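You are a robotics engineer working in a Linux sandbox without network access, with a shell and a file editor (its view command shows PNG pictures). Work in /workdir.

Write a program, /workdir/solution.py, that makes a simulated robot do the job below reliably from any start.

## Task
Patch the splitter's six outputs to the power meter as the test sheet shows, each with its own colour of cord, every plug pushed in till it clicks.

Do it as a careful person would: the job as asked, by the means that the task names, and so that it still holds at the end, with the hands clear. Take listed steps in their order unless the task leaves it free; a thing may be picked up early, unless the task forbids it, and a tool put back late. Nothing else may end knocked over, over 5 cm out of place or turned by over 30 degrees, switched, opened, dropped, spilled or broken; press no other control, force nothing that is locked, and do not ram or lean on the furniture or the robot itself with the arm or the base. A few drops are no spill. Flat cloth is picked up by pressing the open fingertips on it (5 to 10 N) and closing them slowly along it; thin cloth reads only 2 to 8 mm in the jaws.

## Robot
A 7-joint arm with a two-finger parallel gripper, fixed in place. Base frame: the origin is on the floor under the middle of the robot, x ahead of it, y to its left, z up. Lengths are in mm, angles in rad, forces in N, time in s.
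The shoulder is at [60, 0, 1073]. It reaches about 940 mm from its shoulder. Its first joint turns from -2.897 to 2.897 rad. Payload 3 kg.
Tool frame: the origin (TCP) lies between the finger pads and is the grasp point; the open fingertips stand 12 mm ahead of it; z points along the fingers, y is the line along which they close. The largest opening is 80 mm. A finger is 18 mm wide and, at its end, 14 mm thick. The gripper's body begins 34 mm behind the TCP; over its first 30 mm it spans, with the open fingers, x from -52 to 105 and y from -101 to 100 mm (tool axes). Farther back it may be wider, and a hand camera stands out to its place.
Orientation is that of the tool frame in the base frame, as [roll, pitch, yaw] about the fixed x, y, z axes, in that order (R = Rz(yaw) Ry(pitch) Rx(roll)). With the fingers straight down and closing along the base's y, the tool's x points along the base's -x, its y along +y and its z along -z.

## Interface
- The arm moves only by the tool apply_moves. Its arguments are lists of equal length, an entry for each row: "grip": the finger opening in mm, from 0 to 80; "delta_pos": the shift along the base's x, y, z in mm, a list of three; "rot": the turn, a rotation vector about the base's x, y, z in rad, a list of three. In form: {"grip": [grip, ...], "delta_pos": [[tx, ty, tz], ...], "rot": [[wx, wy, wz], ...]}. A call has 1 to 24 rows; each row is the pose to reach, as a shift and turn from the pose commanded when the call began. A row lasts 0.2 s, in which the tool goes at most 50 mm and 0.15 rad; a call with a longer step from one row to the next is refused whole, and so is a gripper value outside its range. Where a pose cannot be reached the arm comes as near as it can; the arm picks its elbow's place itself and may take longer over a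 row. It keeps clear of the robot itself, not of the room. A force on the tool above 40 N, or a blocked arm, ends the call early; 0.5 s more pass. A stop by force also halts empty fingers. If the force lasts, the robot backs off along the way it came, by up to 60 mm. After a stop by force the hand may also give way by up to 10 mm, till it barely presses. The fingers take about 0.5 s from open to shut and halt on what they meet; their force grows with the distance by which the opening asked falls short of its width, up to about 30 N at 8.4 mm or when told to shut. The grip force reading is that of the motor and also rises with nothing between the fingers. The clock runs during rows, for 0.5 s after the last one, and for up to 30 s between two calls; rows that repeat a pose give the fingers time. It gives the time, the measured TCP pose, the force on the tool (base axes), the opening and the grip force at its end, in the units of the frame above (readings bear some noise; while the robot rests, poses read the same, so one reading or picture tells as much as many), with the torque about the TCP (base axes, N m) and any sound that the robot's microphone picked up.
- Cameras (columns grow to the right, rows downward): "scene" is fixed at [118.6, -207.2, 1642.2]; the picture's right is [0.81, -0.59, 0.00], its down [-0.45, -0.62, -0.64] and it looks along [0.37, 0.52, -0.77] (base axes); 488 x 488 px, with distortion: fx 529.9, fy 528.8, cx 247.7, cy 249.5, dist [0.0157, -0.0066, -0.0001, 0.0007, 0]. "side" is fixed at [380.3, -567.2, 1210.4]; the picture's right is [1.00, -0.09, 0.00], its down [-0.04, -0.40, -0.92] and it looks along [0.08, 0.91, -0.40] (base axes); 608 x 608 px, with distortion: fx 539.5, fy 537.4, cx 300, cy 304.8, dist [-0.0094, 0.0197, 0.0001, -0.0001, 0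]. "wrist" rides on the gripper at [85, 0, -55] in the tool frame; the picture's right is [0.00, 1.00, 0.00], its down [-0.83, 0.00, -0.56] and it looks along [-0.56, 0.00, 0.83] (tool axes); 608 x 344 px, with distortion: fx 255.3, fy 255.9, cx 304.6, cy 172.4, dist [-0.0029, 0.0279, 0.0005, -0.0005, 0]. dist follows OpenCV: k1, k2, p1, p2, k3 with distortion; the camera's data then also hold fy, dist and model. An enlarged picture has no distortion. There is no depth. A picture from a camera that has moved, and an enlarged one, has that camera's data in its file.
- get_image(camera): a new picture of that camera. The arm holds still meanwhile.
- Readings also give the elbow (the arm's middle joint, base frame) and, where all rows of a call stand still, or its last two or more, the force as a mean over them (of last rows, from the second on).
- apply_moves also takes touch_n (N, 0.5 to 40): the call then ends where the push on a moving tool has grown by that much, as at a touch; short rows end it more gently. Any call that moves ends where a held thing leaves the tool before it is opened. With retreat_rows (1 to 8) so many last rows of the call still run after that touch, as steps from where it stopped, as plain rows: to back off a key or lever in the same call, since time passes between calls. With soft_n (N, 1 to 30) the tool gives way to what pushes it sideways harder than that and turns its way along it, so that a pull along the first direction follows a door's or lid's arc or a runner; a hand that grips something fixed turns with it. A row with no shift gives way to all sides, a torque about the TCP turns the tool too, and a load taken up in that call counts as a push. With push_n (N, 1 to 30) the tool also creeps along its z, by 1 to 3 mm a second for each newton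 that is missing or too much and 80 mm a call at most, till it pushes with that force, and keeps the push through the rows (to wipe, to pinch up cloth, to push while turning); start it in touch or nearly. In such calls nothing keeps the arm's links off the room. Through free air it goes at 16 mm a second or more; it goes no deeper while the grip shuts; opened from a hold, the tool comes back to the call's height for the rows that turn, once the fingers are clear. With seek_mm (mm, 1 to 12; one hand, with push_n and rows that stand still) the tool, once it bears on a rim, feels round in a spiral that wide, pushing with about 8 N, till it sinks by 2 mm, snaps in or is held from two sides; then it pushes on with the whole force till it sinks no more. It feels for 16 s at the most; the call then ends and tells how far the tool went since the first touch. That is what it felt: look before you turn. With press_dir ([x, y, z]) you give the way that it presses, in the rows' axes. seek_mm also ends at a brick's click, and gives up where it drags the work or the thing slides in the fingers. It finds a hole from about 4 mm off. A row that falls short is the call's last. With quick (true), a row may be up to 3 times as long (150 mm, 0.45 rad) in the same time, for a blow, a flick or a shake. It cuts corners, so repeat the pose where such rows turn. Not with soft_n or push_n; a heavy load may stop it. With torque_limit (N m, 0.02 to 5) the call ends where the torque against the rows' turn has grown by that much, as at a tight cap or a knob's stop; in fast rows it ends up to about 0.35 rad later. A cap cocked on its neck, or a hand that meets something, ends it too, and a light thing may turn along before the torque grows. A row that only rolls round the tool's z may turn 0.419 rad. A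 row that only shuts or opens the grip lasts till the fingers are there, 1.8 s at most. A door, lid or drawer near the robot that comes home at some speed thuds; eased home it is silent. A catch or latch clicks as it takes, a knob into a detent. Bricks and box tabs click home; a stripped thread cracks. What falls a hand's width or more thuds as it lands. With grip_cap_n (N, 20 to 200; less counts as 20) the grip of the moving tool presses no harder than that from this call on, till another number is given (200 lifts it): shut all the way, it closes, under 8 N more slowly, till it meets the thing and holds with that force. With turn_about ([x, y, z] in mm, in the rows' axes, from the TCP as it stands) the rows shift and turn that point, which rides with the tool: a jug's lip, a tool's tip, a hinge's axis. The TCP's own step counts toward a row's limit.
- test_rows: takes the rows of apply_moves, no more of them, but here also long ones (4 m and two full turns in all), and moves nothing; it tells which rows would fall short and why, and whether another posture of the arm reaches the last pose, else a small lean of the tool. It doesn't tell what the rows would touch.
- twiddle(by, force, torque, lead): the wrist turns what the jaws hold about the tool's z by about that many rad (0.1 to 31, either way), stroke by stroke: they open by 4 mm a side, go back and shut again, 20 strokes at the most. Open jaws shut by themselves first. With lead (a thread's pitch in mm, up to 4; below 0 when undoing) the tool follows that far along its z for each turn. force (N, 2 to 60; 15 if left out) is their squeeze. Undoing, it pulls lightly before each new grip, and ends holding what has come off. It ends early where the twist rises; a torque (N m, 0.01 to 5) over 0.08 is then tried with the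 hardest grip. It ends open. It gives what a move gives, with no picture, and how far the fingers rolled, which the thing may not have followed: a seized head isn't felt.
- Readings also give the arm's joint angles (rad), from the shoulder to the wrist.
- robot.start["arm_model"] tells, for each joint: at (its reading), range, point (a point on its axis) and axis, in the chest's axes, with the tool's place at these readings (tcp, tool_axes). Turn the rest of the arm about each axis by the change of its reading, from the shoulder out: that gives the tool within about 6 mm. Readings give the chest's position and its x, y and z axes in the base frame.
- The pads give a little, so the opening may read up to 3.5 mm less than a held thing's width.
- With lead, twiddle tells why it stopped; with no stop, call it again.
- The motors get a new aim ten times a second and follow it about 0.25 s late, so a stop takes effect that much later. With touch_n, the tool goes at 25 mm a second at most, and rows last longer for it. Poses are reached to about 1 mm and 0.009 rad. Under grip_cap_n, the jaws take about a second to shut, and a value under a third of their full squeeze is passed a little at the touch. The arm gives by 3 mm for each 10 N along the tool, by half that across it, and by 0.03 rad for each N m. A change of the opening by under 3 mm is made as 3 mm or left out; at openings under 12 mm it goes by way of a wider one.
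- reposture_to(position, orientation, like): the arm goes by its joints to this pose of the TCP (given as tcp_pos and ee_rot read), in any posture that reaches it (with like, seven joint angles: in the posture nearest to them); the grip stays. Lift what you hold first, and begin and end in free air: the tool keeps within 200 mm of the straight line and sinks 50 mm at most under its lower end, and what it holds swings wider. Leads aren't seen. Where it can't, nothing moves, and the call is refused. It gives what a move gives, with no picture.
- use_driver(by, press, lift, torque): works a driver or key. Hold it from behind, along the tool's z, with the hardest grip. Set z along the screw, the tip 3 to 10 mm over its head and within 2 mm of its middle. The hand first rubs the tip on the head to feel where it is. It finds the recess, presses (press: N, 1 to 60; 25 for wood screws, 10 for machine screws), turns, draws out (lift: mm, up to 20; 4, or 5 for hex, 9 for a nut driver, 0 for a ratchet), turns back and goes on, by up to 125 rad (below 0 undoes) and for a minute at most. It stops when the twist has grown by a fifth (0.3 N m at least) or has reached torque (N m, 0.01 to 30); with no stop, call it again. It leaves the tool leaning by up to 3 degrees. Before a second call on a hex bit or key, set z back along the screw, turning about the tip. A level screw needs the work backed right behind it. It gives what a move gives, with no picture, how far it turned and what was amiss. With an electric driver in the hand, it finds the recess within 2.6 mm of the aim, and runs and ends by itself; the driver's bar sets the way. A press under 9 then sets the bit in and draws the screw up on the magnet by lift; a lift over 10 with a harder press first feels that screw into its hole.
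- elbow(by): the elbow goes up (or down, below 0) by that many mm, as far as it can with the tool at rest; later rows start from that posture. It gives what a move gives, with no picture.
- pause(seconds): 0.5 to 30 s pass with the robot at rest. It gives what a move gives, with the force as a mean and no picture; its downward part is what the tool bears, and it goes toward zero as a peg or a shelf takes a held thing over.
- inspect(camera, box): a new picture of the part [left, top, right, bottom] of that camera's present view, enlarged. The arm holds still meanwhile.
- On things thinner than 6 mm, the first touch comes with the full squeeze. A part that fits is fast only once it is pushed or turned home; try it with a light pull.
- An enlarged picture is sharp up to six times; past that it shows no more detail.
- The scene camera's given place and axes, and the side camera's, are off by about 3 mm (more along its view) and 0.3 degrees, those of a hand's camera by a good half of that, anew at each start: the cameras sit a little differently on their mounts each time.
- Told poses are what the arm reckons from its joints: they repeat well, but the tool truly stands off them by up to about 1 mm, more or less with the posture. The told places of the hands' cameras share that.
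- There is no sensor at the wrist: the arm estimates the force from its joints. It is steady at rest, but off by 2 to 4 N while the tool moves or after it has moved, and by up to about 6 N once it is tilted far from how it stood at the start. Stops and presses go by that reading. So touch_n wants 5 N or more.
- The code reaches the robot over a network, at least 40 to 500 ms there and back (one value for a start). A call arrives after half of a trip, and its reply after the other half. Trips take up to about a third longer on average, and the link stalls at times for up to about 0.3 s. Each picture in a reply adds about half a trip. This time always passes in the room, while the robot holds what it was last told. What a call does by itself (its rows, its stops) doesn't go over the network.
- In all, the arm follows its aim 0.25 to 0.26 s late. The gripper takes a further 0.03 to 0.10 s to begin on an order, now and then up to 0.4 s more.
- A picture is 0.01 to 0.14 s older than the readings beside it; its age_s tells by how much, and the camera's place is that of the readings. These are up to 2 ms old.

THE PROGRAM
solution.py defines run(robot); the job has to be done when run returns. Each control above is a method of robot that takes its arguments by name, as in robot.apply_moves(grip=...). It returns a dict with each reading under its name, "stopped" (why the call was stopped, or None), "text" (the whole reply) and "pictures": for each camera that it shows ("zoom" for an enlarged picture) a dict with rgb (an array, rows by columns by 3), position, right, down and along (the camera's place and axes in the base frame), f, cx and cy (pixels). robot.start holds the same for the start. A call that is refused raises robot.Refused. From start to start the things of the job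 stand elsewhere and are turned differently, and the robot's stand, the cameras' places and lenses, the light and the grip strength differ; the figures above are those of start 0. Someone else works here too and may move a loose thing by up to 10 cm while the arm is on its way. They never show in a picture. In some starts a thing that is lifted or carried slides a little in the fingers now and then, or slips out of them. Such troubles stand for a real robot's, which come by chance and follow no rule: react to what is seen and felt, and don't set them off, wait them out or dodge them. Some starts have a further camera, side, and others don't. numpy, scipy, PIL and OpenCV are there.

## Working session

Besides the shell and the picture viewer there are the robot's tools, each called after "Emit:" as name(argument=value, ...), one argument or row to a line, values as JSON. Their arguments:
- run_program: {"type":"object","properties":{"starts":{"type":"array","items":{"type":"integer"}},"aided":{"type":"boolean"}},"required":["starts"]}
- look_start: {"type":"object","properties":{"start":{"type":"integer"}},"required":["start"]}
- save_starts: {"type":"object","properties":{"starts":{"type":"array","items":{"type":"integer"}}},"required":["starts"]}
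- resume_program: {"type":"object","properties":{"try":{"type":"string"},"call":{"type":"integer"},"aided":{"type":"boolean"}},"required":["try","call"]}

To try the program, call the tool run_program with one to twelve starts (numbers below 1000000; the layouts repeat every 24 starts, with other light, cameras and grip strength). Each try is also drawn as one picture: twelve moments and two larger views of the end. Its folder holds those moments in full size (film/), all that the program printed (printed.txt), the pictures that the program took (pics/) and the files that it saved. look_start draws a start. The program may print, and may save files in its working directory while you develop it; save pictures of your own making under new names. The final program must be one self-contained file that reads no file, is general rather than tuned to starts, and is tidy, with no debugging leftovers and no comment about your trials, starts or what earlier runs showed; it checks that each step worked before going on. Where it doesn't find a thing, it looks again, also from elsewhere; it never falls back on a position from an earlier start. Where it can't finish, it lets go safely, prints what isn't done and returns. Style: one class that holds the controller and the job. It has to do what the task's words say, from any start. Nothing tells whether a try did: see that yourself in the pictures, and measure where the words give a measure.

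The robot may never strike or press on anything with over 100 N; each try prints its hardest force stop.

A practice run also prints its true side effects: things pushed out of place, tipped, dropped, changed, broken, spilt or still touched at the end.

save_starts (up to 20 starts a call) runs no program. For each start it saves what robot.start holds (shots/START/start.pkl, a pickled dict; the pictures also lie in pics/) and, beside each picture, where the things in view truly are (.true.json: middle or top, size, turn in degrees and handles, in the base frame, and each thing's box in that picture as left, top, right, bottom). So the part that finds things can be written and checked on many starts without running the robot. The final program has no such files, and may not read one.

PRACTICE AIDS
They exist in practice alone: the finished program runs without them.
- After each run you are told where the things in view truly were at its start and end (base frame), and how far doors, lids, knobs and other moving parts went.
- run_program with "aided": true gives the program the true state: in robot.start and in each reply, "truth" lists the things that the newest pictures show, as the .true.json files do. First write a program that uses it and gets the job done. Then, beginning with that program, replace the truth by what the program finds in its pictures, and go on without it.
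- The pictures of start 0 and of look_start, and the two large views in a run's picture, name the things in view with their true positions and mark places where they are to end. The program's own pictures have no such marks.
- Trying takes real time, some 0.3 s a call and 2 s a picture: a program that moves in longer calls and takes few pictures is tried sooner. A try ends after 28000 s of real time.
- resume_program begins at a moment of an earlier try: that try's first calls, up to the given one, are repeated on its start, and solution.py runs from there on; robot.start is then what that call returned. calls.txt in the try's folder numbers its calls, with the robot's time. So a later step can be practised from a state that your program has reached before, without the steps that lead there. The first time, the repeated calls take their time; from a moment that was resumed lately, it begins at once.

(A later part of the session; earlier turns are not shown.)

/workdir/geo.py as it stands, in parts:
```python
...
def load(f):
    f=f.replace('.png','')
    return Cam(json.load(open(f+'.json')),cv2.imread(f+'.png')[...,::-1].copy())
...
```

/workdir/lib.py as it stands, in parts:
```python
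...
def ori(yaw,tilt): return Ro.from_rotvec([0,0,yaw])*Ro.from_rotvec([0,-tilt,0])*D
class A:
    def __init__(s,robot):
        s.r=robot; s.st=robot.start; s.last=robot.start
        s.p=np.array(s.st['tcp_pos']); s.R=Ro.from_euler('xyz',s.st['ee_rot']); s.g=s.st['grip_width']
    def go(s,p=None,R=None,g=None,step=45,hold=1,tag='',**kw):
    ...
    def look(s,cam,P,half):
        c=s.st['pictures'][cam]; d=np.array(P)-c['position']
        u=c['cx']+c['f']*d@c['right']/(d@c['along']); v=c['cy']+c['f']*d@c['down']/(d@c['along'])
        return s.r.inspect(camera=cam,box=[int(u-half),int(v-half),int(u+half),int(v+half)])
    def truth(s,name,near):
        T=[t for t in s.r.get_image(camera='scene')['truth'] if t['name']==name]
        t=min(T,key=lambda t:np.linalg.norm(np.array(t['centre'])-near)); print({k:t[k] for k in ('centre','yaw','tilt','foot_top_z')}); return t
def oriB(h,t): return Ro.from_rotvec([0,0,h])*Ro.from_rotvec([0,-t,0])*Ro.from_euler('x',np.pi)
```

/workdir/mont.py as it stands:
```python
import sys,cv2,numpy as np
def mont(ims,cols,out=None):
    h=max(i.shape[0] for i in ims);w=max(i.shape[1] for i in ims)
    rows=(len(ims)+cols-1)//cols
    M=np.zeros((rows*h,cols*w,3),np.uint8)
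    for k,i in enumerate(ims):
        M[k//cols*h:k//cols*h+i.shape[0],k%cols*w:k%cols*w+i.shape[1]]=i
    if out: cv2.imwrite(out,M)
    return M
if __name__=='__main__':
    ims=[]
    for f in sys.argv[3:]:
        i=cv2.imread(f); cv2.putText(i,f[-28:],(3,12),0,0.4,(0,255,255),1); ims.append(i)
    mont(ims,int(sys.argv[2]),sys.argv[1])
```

View /workdir/v/a.png

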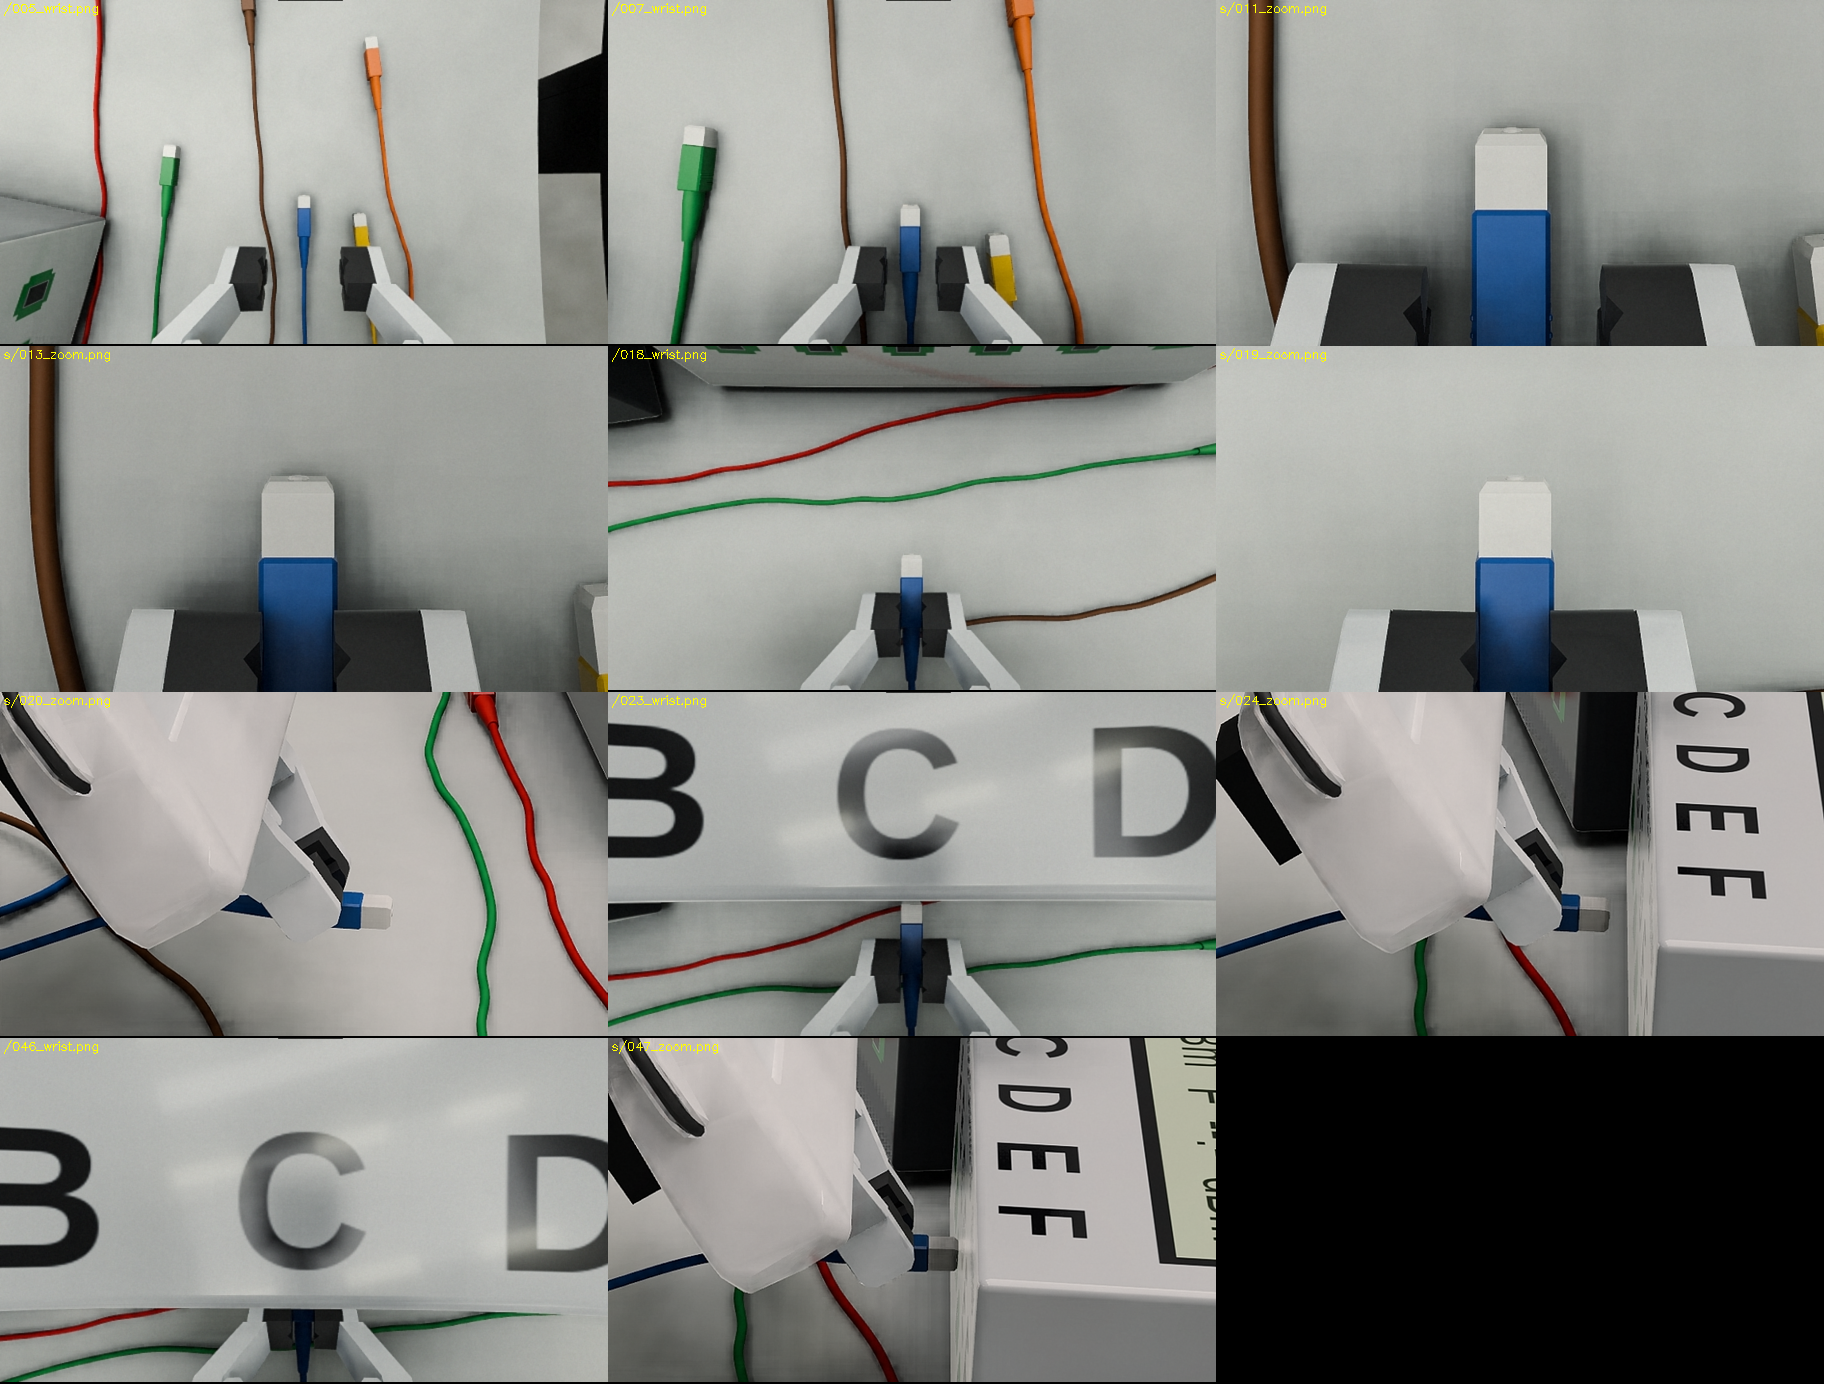

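```bash
cd /workdir; sed -n 14,26p runs/007_start0/calls.txt; cat > exp.py <<'E'
def run(robot):
    a=A(robot)
    h=np.radians(-12.8); n=np.array([np.cos(h),np.sin(h),0])
    a.go(a.p+n*7,hold=2)
    a.truth('blue plug',a.p)
    r=robot.apply_moves(grip=[0]*3,delta_pos=[[0,0,0]]*3,rot=[[0,0,0]]*3,push_n=25,seek_mm=4,press_dir=n.tolist())
    print(r['text'])
    a.truth('blue plug',a.p)
    robot.get_image(camera='wrist')
    a.look('side',a.p,50)
E
cat lib.py exp.py | sed "s/s.g=s.st\['grip_width'\]/s.g=0 if s.st['finger_force']>5 else s.st['grip_width']/" > solution.py; sed -i "s/s.g=s.st\['grip_width'\]/s.g=0 if s.st['finger_force']>5 else s.st['grip_width']/; s/c=s.st\['pictures'\]\[cam\]/c=s.r.get_image(camera=cam)['pictures'][cam] if cam not in s.st['pictures'] else s.st['pictures'][cam]/" lib.py; cat lib.py exp.py > solution.py
```

```text
14 16.0 s get_image
15 18.8 s apply_moves
16 18.9 s get_image
17 19.0 s inspect
18 19.1 s inspect
19 19.2 s get_image
20 21.0 s apply_moves
21 21.0 s get_image
22 21.1 s inspect
23 21.2 s get_image
24 22.4 s apply_moves
25 23.6 s apply_moves
26 24.8 s apply_moves
```

Emit:
resume_program(
  try="runs/007_start0",
  call=20,
  aided=true,
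)

```text
start 0: the program ran to its end; ended at 26 s after 7 calls; force stops 0; side effects: patch blue b is still touched; picture: runs/008_start0/film.png
truly, at the start (base frame, mm): blue patch cord middle [435.0, 427.0, 742.0]; blue plug middle [436.0, 725.0, 744.0], turned 0.0 degrees; blue plug middle [437.0, 129.0, 744.0], turned -180.0 degrees; orange patch cord middle [374.0, 309.0, 742.0]; orange plug middle [352.0, 603.0, 744.0], turned 2.0 degrees; orange plug middle [388.0, 18.0, 744.0], turned -173.0 degrees; green patch cord middle [562.0, 391.0, 742.0]; green plug middle [592.0, 688.0, 744.0], turned -6.0 degrees; green plug middle [533.0, 94.0, 744.0], turned 174.0 degrees; brown patch cord middle [445.0, 264.0, 743.0]; brown plug middle [331.0, 525.0, 746.0], turned 45.0 degrees; brown plug middle [477.0, -28.0, 744.0], turned -176.0 degrees; red patch cord middle [586.0, 235.0, 742.0]; red plug middle [592.0, 533.0, 744.0], turned -1.0 degrees; red plug middle [581.0, -63.0, 744.0], turned 179.0 degrees; yellow patch cord middle [346.0, 433.0, 742.0]
truly, at the end (base frame, mm): blue patch cord middle [453.0, 445.0, 749.0]; blue plug middle [590.0, 268.0, 783.0], turned -103.0 degrees; orange patch cord middle [373.0, 310.0, 742.0]; orange plug middle [352.0, 605.0, 744.0], turned 2.0 degrees; orange plug middle [388.0, 17.0, 744.0], turned -172.0 degrees; green patch cord middle [562.0, 391.0, 742.0]; green plug middle [533.0, 94.0, 744.0], turned 174.0 degrees; brown patch cord middle [445.0, 264.0, 743.0]; brown plug middle [331.0, 525.0, 746.0], turned 45.0 degrees; brown plug middle [477.0, -28.0, 744.0], turned -176.0 degrees; red patch cord middle [586.0, 235.0, 742.0]; red plug middle [581.0, -63.0, 744.0], turned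 179.0 degrees; yellow patch cord middle [346.0, 433.0, 742.0]; yellow plug middle [303.0, 727.0, 744.0], turned 9.0 degrees; yellow plug middle [396.0, 142.0, 744.0], turned -173.0 degrees; six-channel power meter middle [685.0, 227.0, 795.0], turned -103.0 degrees
 22.1 [579.3, 269.7, 795.3] err [-0.83  0.15  0.1 ] [-0.05  0.01 -0.03] F [-0.6, -2.0, 2.2] g 8.0 30.3 None ['mean force: [-0.47, -2.01, 2.11]']
{'centre': [580.0, 269.0, 784.0], 'yaw': -103.0, 'tilt': 90, 'foot_top_z': [780.0, 788.0]}
time: 26.0
tcp_pos: [590.3, 267.9, 794.6]
ee_rot: [3.135, -0.566, -0.222]
force: [-2.8, -2.6, 2.4]
mean force: [-11.91, -0.23, 2.32]
torque: [0.03, -0.02, 0.13]
grip_width: 8.0
finger_force: 29.8
joint angles: [0.84, 0.607, -0.419, 2.115, -1.297, 0.155, -1.117]
elbow: [247.0, 158.1, 1289.1]
joints allow a turn about the tool's z of: [5.236, -2.443]
the tool went since the first touch: [9.4, -1.3, -0.5]
chest position: [0.1, 0.0, 1072.9]
chest axes: [[1.0, 0.0, 0.0001], [0.0, 1.0, 0.0], [-0.0001, 0.0, 1.0]]
heard: snap
stopped in row 3: it sank and bears again, or is held from two sides; the commanded pose is now the measured one
{'centre': [590.0, 268.0, 783.0], 'yaw': -103.0, 'tilt': 86, 'foot_top_z': [778.0, 789.0]}
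```

```bash
cd /workdir; cat > exp.py <<'E'
def run(robot):
    a=A(robot)
    h=np.radians(-12.8); n=np.array([np.cos(h),np.sin(h),0])
    for t in robot.get_image(camera='scene')['truth']:
        if 'cord' not in t['name'] and 'plug' not in t['name']: print(t)
    for k in range(4):
        a.go(a.p-n*1,hold=2,tag='pull')
    a.go(a.p+n*4,hold=2,tag='back')
    a.go(g=20,hold=3)
    a.truth('blue plug',a.p)
    a.go(a.p+[0,0,15])
    a.go(a.p-n*100+[0,0,0],oriB(h,np.radians(45)))
    r=robot.get_image(camera='wrist')
    r=robot.inspect(camera='wrist',box=[254,10,356,110])
    for t in r['truth']: print(t)
    a.look('side',[600,265,784],30)
    a.go([520,480,850],oriB(0,np.radians(45)))
    r=robot.get_image(camera='wrist')
    for t in r['truth']: print(t)
E
cat lib.py exp.py > solution.py
```

```text
(no output)
```

Emit:
resume_program(
  try="runs/008_start0",
  call=23,
  aided=true,
)

```text
start 0: the program ran to its end; ended at 38 s after 16 calls; force stops 0; side effects: none; picture: runs/009_start0/film.png
truly, at the start (base frame, mm): blue patch cord middle [435.0, 427.0, 742.0]; blue plug middle [436.0, 725.0, 744.0], turned 0.0 degrees; blue plug middle [437.0, 129.0, 744.0], turned -180.0 degrees; orange patch cord middle [374.0, 309.0, 742.0]; orange plug middle [352.0, 603.0, 744.0], turned 2.0 degrees; orange plug middle [388.0, 18.0, 744.0], turned -173.0 degrees; green patch cord middle [562.0, 391.0, 742.0]; green plug middle [592.0, 688.0, 744.0], turned -6.0 degrees; green plug middle [533.0, 94.0, 744.0], turned 174.0 degrees; brown patch cord middle [445.0, 264.0, 743.0]; brown plug middle [331.0, 525.0, 746.0], turned 45.0 degrees; brown plug middle [477.0, -28.0, 744.0], turned -176.0 degrees; red patch cord middle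 [586.0, 235.0, 742.0]; red plug middle [592.0, 533.0, 744.0], turned -1.0 degrees; red plug middle [581.0, -63.0, 744.0], turned 179.0 degrees; yellow patch cord middle [346.0, 433.0, 742.0]
truly, at the end (base frame, mm): blue patch cord middle [453.0, 445.0, 749.0]; blue plug middle [590.0, 268.0, 783.0], turned -103.0 degrees; orange patch cord middle [373.0, 310.0, 742.0]; orange plug middle [352.0, 605.0, 744.0], turned 2.0 degrees; orange plug middle [388.0, 17.0, 744.0], turned -172.0 degrees; green patch cord middle [562.0, 391.0, 742.0]; green plug middle [592.0, 688.0, 744.0], turned -6.0 degrees; green plug middle [533.0, 94.0, 744.0], turned 174.0 degrees; brown patch cord middle [445.0, 264.0, 743.0]; brown plug middle [331.0, 525.0, 746.0], turned 45.0 degrees; brown plug middle [477.0, -28.0, 744.0], turned -176.0 degrees; red patch cord middle [586.0, 235.0, 742.0]; red plug middle [592.0, 533.0, 744.0], turned -1.0 degrees; red plug middle [581.0, -63.0, 744.0], turned 179.0 degrees; yellow patch cord middle [346.0, 433.0, 742.0]; yellow plug middle [396.0, 142.0, 744.0], turned -173.0 degrees
, -3.2, 2.3] g 20.0 0.1 None []
{'name': 'blue patch cord', 'centre': [453.0, 445.0, 749.0], 'corners': [[567.0, 273.0, 785.0], [440.0, 701.0, 744.0], [440.0, 701.0, 744.0], [452.0, 291.0, 752.0]], 'top_z': 785.0}
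{'name': 'blue plug', 'centre': [590.0, 268.0, 783.0], 'size': [9.0, 8.0, 50.0], 'yaw': -103.0, 'tilt': 86, 'foot_top_z': [778.0, 789.0]}
{'name': 'orange patch cord', 'centre': [373.0, 310.0, 742.0], 'corners': [[384.0, 40.0, 744.0], [353.0, 582.0, 744.0], [353.0, 582.0, 744.0], [384.0, 40.0, 744.0]], 'top_z': 744.0}
{'name': 'orange plug', 'centre': [352.0, 605.0, 744.0], 'size': [9.0, 8.0, 50.0], 'yaw': 2.0, 'tilt': 90, 'foot_top_z': [740.0, 748.0]}
{'name': 'orange plug', 'centre': [388.0, 17.0, 744.0], 'size': [9.0, 8.0, 50.0], 'yaw': -172.0, 'tilt': 90, 'foot_top_z': [740.0, 748.0]}
{'name': 'green patch cord', 'centre': [562.0, 391.0, 742.0], 'corners': [[590.0, 664.0, 744.0], [590.0, 664.0, 744.0], [535.0, 117.0, 744.0], [535.0, 117.0, 744.0]], 'top_z': 744.0}
{'name': 'green plug', 'centre': [592.0, 688.0, 744.0], 'size': [9.0, 8.0, 50.0], 'yaw': -6.0, 'tilt': 90, 'foot_top_z': [740.0, 748.0]}
{'name': 'green plug', 'centre': [533.0, 94.0, 744.0], 'size': [9.0, 8.0, 50.0], 'yaw': 174.0, 'tilt': 90, 'foot_top_z': [740.0, 748.0]}
{'name': 'brown patch cord', 'centre': [445.0, 264.0, 743.0], 'corners': [[475.0, -5.0, 744.0], [347.0, 508.0, 747.0], [347.0, 508.0, 747.0], [475.0, -5.0, 744.0]], 'top_z': 747.0}
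{'name': 'brown plug', 'centre': [331.0, 525.0, 746.0], 'size': [9.0, 8.0, 50.0], 'yaw': 45.0, 'tilt': 88, 'foot_top_z': [740.0, 753.0]}
{'name': 'brown plug', 'centre': [477.0, -28.0, 744.0], 'size': [9.0, 8.0, 50.0], 'yaw': -176.0, 'tilt': 90, 'foot_top_z': [740.0, 748.0]}
{'name': 'red patch cord', 'centre': [586.0, 235.0, 742.0], 'corners': [[581.0, -40.0, 744.0], [592.0, 510.0, 744.0], [592.0, 510.0, 744.0], [581.0, -40.0, 744.0]], 'top_z': 744.0}
{'name': 'red plug', 'centre': [592.0, 533.0, 744.0], 'size': [9.0, 8.0, 50.0], 'yaw': -1.0, 'tilt': 90, 'foot_top_z': [740.0, 748.0]}
{'name': 'red plug', 'centre': [581.0, -63.0, 744.0], 'size': [9.0, 8.0, 50.0], 'yaw': 179.0, 'tilt': 90, 'foot_top_z': [740.0, 748.0]}
{'name': 'yellow patch cord', 'centre': [346.0, 433.0, 742.0], 'corners': [[393.0, 165.0, 744.0], [306.0, 704.0, 744.0], [306.0, 704.0, 744.0], [393.0, 165.0, 744.0]], 'top_z': 745.0}
{'name': 'yellow plug', 'centre': [396.0, 142.0, 744.0], 'size': [9.0, 8.0, 50.0], 'yaw': -173.0, 'tilt': 90, 'foot_top_z': [740.0, 748.0]}
```

```bash
cd /workdir; head -12 runs/009_start0/printed.txt | cut -c1-420; cat > sh.py <<'E'
import glob,cv2,sys
from mont import mont
run=sys.argv[1]; lo=int(sys.argv[2]) if len(sys.argv)>2 else 1; hi=int(sys.argv[3]) if len(sys.argv)>3 else 9999
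d=glob.glob(f'runs/{run}*')[0]
fs=[f for f in sorted(glob.glob(d+'/pics/*.png'),key=lambda f:int(f.split('/')[-1].split('_')[0])) if 'scene' not in f and lo<=int(f.split('/')[-1].split('_')[0])<=hi]
ims=[cv2.imread(f) for f in fs]
ims=[i[132:476] if i.shape[0]>400 else i for i in ims]
for i,f in zip(ims,fs): cv2.putText(i,f[-14:],(3,12),0,0.4,(0,255,255),1)
mont(ims[:15],3 if len(ims)>4 else 2,'v/a.png'); print(len(ims))
E
python3 sh.py 009
```

```text
{'name': 'six-channel power meter', 'centre': [685.0, 227.0, 795.0], 'size': [260.0, 170.0, 111.0], 'yaw': -103.0, 'tilt': 0, 'foot_top_z': [740.0, 851.0]}
pull 27.3 [590.3, 268.3, 794.6] err [ 0.98 -0.22  0.  ] [ 0.02 -0.12 -0.03] F [1.5, -3.5, 1.6] g 8.0 29.9 None ['mean force: [0.77, -3.02, 1.34]']
pull 28.4 [590.2, 268.3, 794.6] err [ 1.85 -0.44  0.  ] [ 0.02 -0.12  0.03] F [5.4, -2.4, 0.8] g 8.0 29.3 None ['mean force: [5.31, -2.35, 0.8]']
pull 29.6 [590.2, 268.3, 794.6] err [ 2.83 -0.66  0.  ] [ 0.02 -0.12  0.03] F [5.3, -2.5, 0.9] g 8.0 29.6 None ['mean force: [5.29, -2.45, 0.88]']
pull 30.8 [590.2, 268.3, 794.5] err [ 3.8  -0.89 -0.1 ] [-0.   -0.23 -0.03] F [7.1, -3.2, 0.7] g 8.0 30.1 None ['mean force: [7.09, -2.99, 0.69]']
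back 31.9 [590.2, 268.3, 794.6] err [-0.1 -0.   0. ] [-0.01 -0.06 -0.  ] F [-0.5, -2.6, 1.9] g 8.0 29.8 None ['mean force: [-0.3, -2.83, 1.91]']
 33.5 [590.2, 268.3, 794.6] err [-0.1 -0.   0. ] [-0.01 -0.06 -0.  ] F [-0.6, -2.0, 1.7] g 20.0 0.0 None ['mean force: [-0.58, -2.1, 1.77]']
{'centre': [590.0, 268.0, 783.0], 'yaw': -103.0, 'tilt': 86, 'foot_top_z': [778.0, 789.0]}
 34.6 [590.3, 268.1, 809.5] err [ 0.  -0.2 -0.1] [-0.01 -0.06 -0.  ] F [0.1, -3.2, 1.7] g 20.0 0.1 None []
 36.0 [493.1, 290.0, 810.0] err [ 0.31 -0.45  0.4 ] [-0.03  0.15 -0.04] F [-1.1, -1.1, 2.0] g 20.0 0.0 None []
{'name': 'blue patch cord', 'centre': [453.0, 445.0, 749.0], 'corners': [[567.0, 273.0, 785.0], [440.0, 701.0, 744.0], [440.0, 701.0, 744.0], [452.0, 291.0, 752.0]], 'top_z': 785.0}
{'name': 'blue plug', 'centre': [590.0, 268.0, 783.0], 'size': [9.0, 8.0, 50.0], 'yaw': -103.0, 'tilt': 86, 'foot_top_z': [778.0, 789.0]}
5
```

View /workdir/v/a.png

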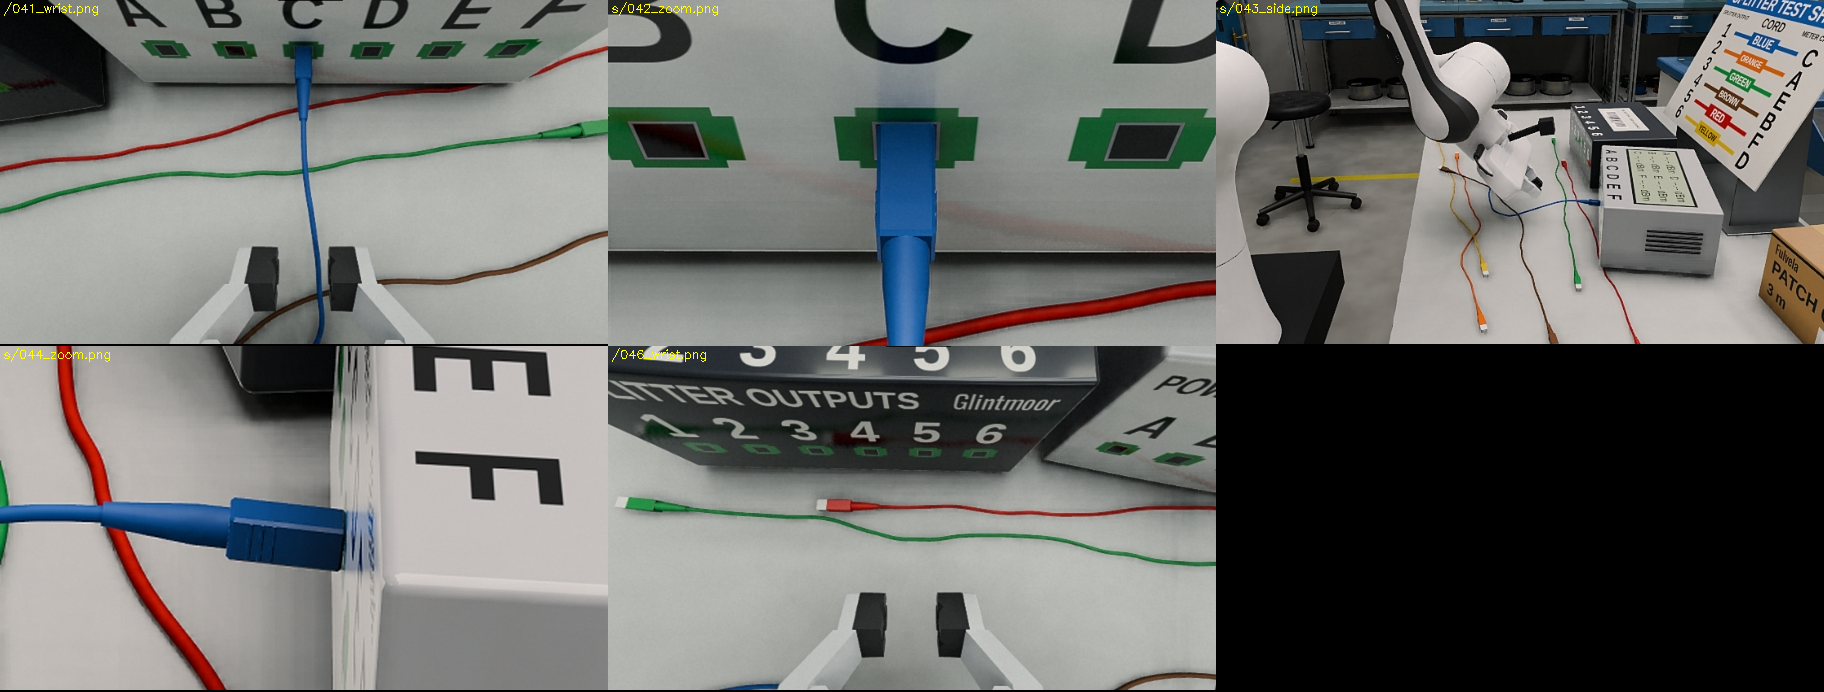

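```bash
cd /workdir; cat > exp.py <<'E'
import io,contextlib
def run(robot):
    a=A(robot)
    h=np.radians(-12.8); n=np.array([np.cos(h),np.sin(h),0]); l=np.array([-n[1],n[0],0]); z=np.array([0,0,1.])
    S=np.array([606.9,263.9,793.3])
    def q(*x,**k):
        with contextlib.redirect_stdout(io.StringIO()): return a.go(*x,**k)
    def rel(r): d=np.array(r['tcp_pos'])-S; return np.array([d@n,d@l,d[2]])
    for dl,dz in [(0,2),(0,1.3),(0,0.6),(0,0),(0,-0.6),(0,-1.3),(0,-2),(2.1,0),(1.4,0),(0.7,0),(-0.7,0),(-1.4,0),(-2.1,0)]:
        P=S+l*dl+z*dz
        q(P-n*34); r0=q(P-n*28,step=2); r=q(P-n*22,step=1,hold=2)
        print(dl,dz,rel(r0),rel(r),np.dot(r['force'],n).round(1),'heard' in r['text'],a.r.get_image(camera='scene')['truth'][2]['tilt'] if dz==-2 or dl==-2.1 else '')
        q(P-n*34,step=2)
    q(S-n*28)
    for k in range(27,5,-1):
        r=q(S-n*k,hold=1)
        print(k,rel(r),np.dot(r['force'],n).round(1),[x for x in r['text'].split('\n') if 'heard' in x])
        if 'heard' in r['text']: break
    a.truth('blue plug',a.p)
    print({k:v for k,v in r.items() if k not in('truth','text')})
E
cat lib.py exp.py > solution.py
```

```text
(no output)
```

Emit:
resume_program(
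  try="runs/007_start0",
  call=20,
  aided=true,
)

```text
start 0: the program crashed; ended at 66 s after 28 calls; force stops 0; side effects: patch blue b is still touched; picture: runs/010_start0/film.png
truly, at the start (base frame, mm): blue patch cord middle [435.0, 427.0, 742.0]; blue plug middle [436.0, 725.0, 744.0], turned 0.0 degrees; blue plug middle [437.0, 129.0, 744.0], turned -180.0 degrees; orange patch cord middle [374.0, 309.0, 742.0]; orange plug middle [352.0, 603.0, 744.0], turned 2.0 degrees; orange plug middle [388.0, 18.0, 744.0], turned -173.0 degrees; green patch cord middle [562.0, 391.0, 742.0]; green plug middle [592.0, 688.0, 744.0], turned -6.0 degrees; green plug middle [533.0, 94.0, 744.0], turned 174.0 degrees; brown patch cord middle [445.0, 264.0, 743.0]; brown plug middle [331.0, 525.0, 746.0], turned 45.0 degrees; brown plug middle [477.0, -28.0, 744.0], turned -176.0 degrees; red patch cord middle [586.0, 235.0, 742.0]; red plug middle [592.0, 533.0, 744.0], turned -1.0 degrees; red plug middle [581.0, -63.0, 744.0], turned 179.0 degrees; yellow patch cord middle [346.0, 433.0, 742.0]
truly, at the end (base frame, mm): blue patch cord middle [452.0, 445.0, 747.0]; blue plug middle [584.0, 269.0, 780.0], turned -103.0 degrees; orange patch cord middle [373.0, 310.0, 742.0]; orange plug middle [352.0, 605.0, 744.0], turned 2.0 degrees; orange plug middle [388.0, 17.0, 744.0], turned -172.0 degrees; green patch cord middle [562.0, 391.0, 742.0]; green plug middle [533.0, 94.0, 744.0], turned 174.0 degrees; brown patch cord middle [445.0, 264.0, 743.0]; brown plug middle [331.0, 525.0, 746.0], turned 45.0 degrees; brown plug middle [477.0, -28.0, 744.0], turned -176.0 degrees; red patch cord middle [586.0, 235.0, 742.0]; red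 plug middle [592.0, 533.0, 744.0], turned -1.0 degrees; red plug middle [581.0, -63.0, 744.0], turned 179.0 degrees; yellow patch cord middle [346.0, 433.0, 742.0]; yellow plug middle [396.0, 142.0, 744.0], turned -173.0 degrees; six-channel power meter middle [685.0, 227.0, 795.0], turned -103.0 degrees
0 2 [-28.23   0.15   2.  ] [-26.63   0.31   2.1 ] -9.6 False 
0 1.3 [-28.46  -0.21   0.9 ] [-24.4    0.41   0.7 ] -6.2 False 
0 0.6 [-28.36  -0.19   0.5 ] [-24.18   0.35   0.6 ] -6.4 False 
0 0 [-28.56   0.69  -0.5 ] [-24.18   0.35   0.  ] -7.0 False 
0 -0.6 [-28.25   0.66  -0.6 ] [-24.1    0.47  -0.4 ] -7.0 False 
0 -1.3 [-27.89   0.43  -1.4 ] [-24.56   0.68  -1.  ] -6.3 False 
Traceback (most recent call last):
  File "solution.py", line 42, in run
    print(dl,dz,rel(r0),rel(r),np.dot(r['force'],n).round(1),'heard' in r['text'],a.r.get_image(camera='scene')['truth'][2]['tilt'] if dz==-2 or dl==-2.1 else '')
                                                                                  ~~~~~~~~~~~~~~~~~~~~~~~~~~~~~~~~~~~~~~~~~^^^^^^^^
KeyError: 'tilt'
```

```bash
cd /workdir; sed -i "s/,a.r.get_image(camera='scene')\['truth'\]\[2\]\['tilt'\] if dz==-2 or dl==-2.1 else '')/)/; s/\[(0,2),(0,1.3),(0,0.6),(0,0),(0,-0.6),(0,-1.3),(0,-2),/[(0,1.7),(0,-1.7),(0,-2.2),/" exp.py; cat lib.py exp.py > solution.py
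```

```text
(no output)
```

Emit:
resume_program(
  try="runs/007_start0",
  call=20,
  aided=true,
)

```text
start 0: the program ran to its end; ended at 94 s after 50 calls; force stops 0; side effects: patch blue b is still touched; picture: runs/011_start0/film.png
truly, at the start (base frame, mm): blue patch cord middle [435.0, 427.0, 742.0]; blue plug middle [436.0, 725.0, 744.0], turned 0.0 degrees; blue plug middle [437.0, 129.0, 744.0], turned -180.0 degrees; orange patch cord middle [374.0, 309.0, 742.0]; orange plug middle [352.0, 603.0, 744.0], turned 2.0 degrees; orange plug middle [388.0, 18.0, 744.0], turned -173.0 degrees; green patch cord middle [562.0, 391.0, 742.0]; green plug middle [592.0, 688.0, 744.0], turned -6.0 degrees; green plug middle [533.0, 94.0, 744.0], turned 174.0 degrees; brown patch cord middle [445.0, 264.0, 743.0]; brown plug middle [331.0, 525.0, 746.0], turned 45.0 degrees; brown plug middle [477.0, -28.0, 744.0], turned -176.0 degrees; red patch cord middle [586.0, 235.0, 742.0]; red plug middle [592.0, 533.0, 744.0], turned -1.0 degrees; red plug middle [581.0, -63.0, 744.0], turned 179.0 degrees; yellow patch cord middle [346.0, 433.0, 742.0]
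truly, at the end (base frame, mm): blue patch cord middle [453.0, 445.0, 748.0]; blue plug middle [589.0, 268.0, 782.0], turned -103.0 degrees; orange patch cord middle [373.0, 310.0, 742.0]; orange plug middle [352.0, 605.0, 744.0], turned 2.0 degrees; orange plug middle [388.0, 17.0, 744.0], turned -172.0 degrees; green patch cord middle [562.0, 391.0, 742.0]; green plug middle [533.0, 94.0, 744.0], turned 174.0 degrees; brown patch cord middle [445.0, 264.0, 743.0]; brown plug middle [331.0, 525.0, 746.0], turned 45.0 degrees; brown plug middle [477.0, -28.0, 744.0], turned -176.0 degrees; red patch cord middle [586.0, 235.0, 742.0]; red plug middle [592.0, 533.0, 744.0], turned -1.0 degrees; red plug middle [581.0, -63.0, 744.0], turned 179.0 degrees; yellow patch cord middle [346.0, 433.0, 742.0]; yellow plug middle [396.0, 142.0, 744.0], turned -173.0 degrees; six-channel power meter middle [685.0, 227.0, 795.0], turned -103.0 degrees
0 1.7 [-28.17  -0.14   1.9 ] [-24.49   0.38   1.6 ] -4.4 False
0 -1.7 [-28.16   0.27  -1.6 ] [-26.46   0.45  -1.6 ] -8.8 False
0 -2.2 [-28.67   0.25  -2.7 ] [-26.4    0.67  -2.7 ] -9.3 False
2.1 0 [-28.23   2.82   0.  ] [-26.53   2.59   0.  ] -10.5 False
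1.4 0 [-28.34   1.97  -0.3 ] [-25.96   1.89   0.1 ] -11.1 False
0.7 0 [-28.19   1.29   0.  ] [-24.27   0.74   0.5 ] -5.8 False
-0.7 0 [-27.78  -0.06   0.4 ] [-23.67   0.37   0.3 ] -6.4 False
-1.4 0 [-28.07  -1.04  -0.2 ] [-24.06   0.28   0.3 ] -5.6 False
-2.1 0 [-27.92  -1.22   0.1 ] [-24.19  -0.06   0.2 ] -5.7 False
27 [-26.5    0.64   0.  ] -1.5 []
26 [-26.5    0.64   0.  ] -1.1 []
25 [-25.72   0.82   0.2 ] -2.7 []
24 [-24.88   0.29   0.1 ] -4.4 []
23 [-24.25   0.64   0.2 ] -6.0 []
22 [-24.25   0.64   0.2 ] -6.8 []
21 [-22.87   0.44   0.  ] -7.5 []
20 [-22.48   0.53   0.  ] -9.1 []
19 [-22.38   0.56   0.  ] -10.0 []
18 [-22.12   0.31   0.3 ] -11.5 []
17 [-19.54   0.69   0.2 ] -9.1 []
16 [-18.81   0.65   0.2 ] -9.1 ['heard: snap']
{'centre': [589.0, 268.0, 782.0], 'yaw': -103.0, 'tilt': 89, 'foot_top_z': [778.0, 787.0]}
{'stopped': None, 'time': 93.8, 'tcp_pos': [588.7, 268.7, 793.5], 'ee_rot': [3.138, -0.609, -0.225], 'force': [-10.1, -3.2, 2.6], 'torque': [-0.06, -0.08, 0.02], 'grip_width': 8.0, 'finger_force': 30.5, 'joint angles': [0.915, 0.63, -0.49, 2.105, -1.403, 0.147, -0.974], 'elbow': [240.1, 169.9, 1286.0], "joints allow a turn about the tool's z of": [5.236, -2.618], 'chest position': [-0.0, -0.1, 1072.9], 'chest axes': [[1.0, 0.0, 0.0002], [0.0, 1.0, 0.0001], [-0.0002, -0.0001, 1.0]], 'heard': 'snap', 'pictures': {}}
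```

```bash
cd /workdir; cat > exp.py <<'E'
def run(robot):
    a=A(robot)
    c=robot.start['pictures']['scene']; P=c['position']+c['along']*(780-c['position'][2])/c['along'][2]
    az=np.arctan2(P[1],P[0]-60); print(P,az)
    az0=np.arctan2(a.p[1],a.p[0]-60)
    for t in np.linspace(az0,az,4)[1:]:
        a.go([60+400*np.cos(t),400*np.sin(t),1120],ori(t*abs((t-az0)/(az-az0)),0))
    robot.get_image(camera='wrist')
    robot.inspect(camera='wrist',box=[120,100,488,308])
    print(a.last['joint angles'])
E
cat lib.py exp.py > solution.py; python3 - <<'E'
import pickle,json,numpy as np
for s in range(40):
    d=pickle.load(open(f'shots/{s}/start.pkl','rb'))
    c=d['pictures']['scene']; P=c['position']+c['along']*(780-c['position'][2])/c['along'][2]
    T=[t['centre'] for t in json.load(open(f'shots/{s}/pics/000_scene.true.json'))['things']]
    print(s,P[:2].round(),np.mean(T,0)[:2].round(),end=' | ')
E
```

```text
0 [538. 374.] [467. 330.] | 1 [482. 271.] [438. 319.] | 2 [667. 210.] [578. 138.] | 3 [504. 224.] [473. 249.] | 4 [505. 302.] [442. 301.] | 5 [575. 260.] [495. 289.] | 6 [ 541. -139.] [542. -96.] | 7 [556. 129.] [578. 206.] | 8 [560. 255.] [497. 260.] | 9 [380. 480.] [397. 460.] | 10 [539. 316.] [490. 355.] | 11 [ 601. -160.] [ 596. -203.] | 12 [415. 465.] [317. 453.] | 13 [455. 317.] [450. 315.] | 14 [ 366. -526.] [ 331. -458.] | 15 [648. 227.] [574. 233.] | 16 [577. 369.] [543. 371.] | 17 [724.  75.] [605. 119.] | 18 [393. 334.] [442. 257.] | 19 [576. 254.] [436. 320.] | 20 [586. 455.] [448. 424.] | 21 [555. 293.] [469. 318.] | 22 [ 513. -181.] [ 575. -108.] | 23 [556.  86.] [595.  78.] | 24 [528. 348.] [467. 330.] | 25 [529. 291.] [438. 319.] | 26 [550. 166.] [578. 138.] | 27 [561. 206.] [473. 249.] | 28 [481. 306.] [442. 301.] | 29 [585. 287.] [495. 289.]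 | 30 [ 611. -234.] [542. -96.] | 31 [618. 123.] [578. 206.] | 32 [571. 248.] [497. 260.] | 33 [395. 477.] [397. 460.] | 34 [538. 345.] [490. 355.] | 35 [ 687. -198.] [ 595. -203.] | 36 [389. 461.] [317. 453.] | 37 [503. 317.] [450. 315.] | 38 [ 356. -548.] [ 330. -459.] | 39 [666. 228.] [574. 233.] | 
```

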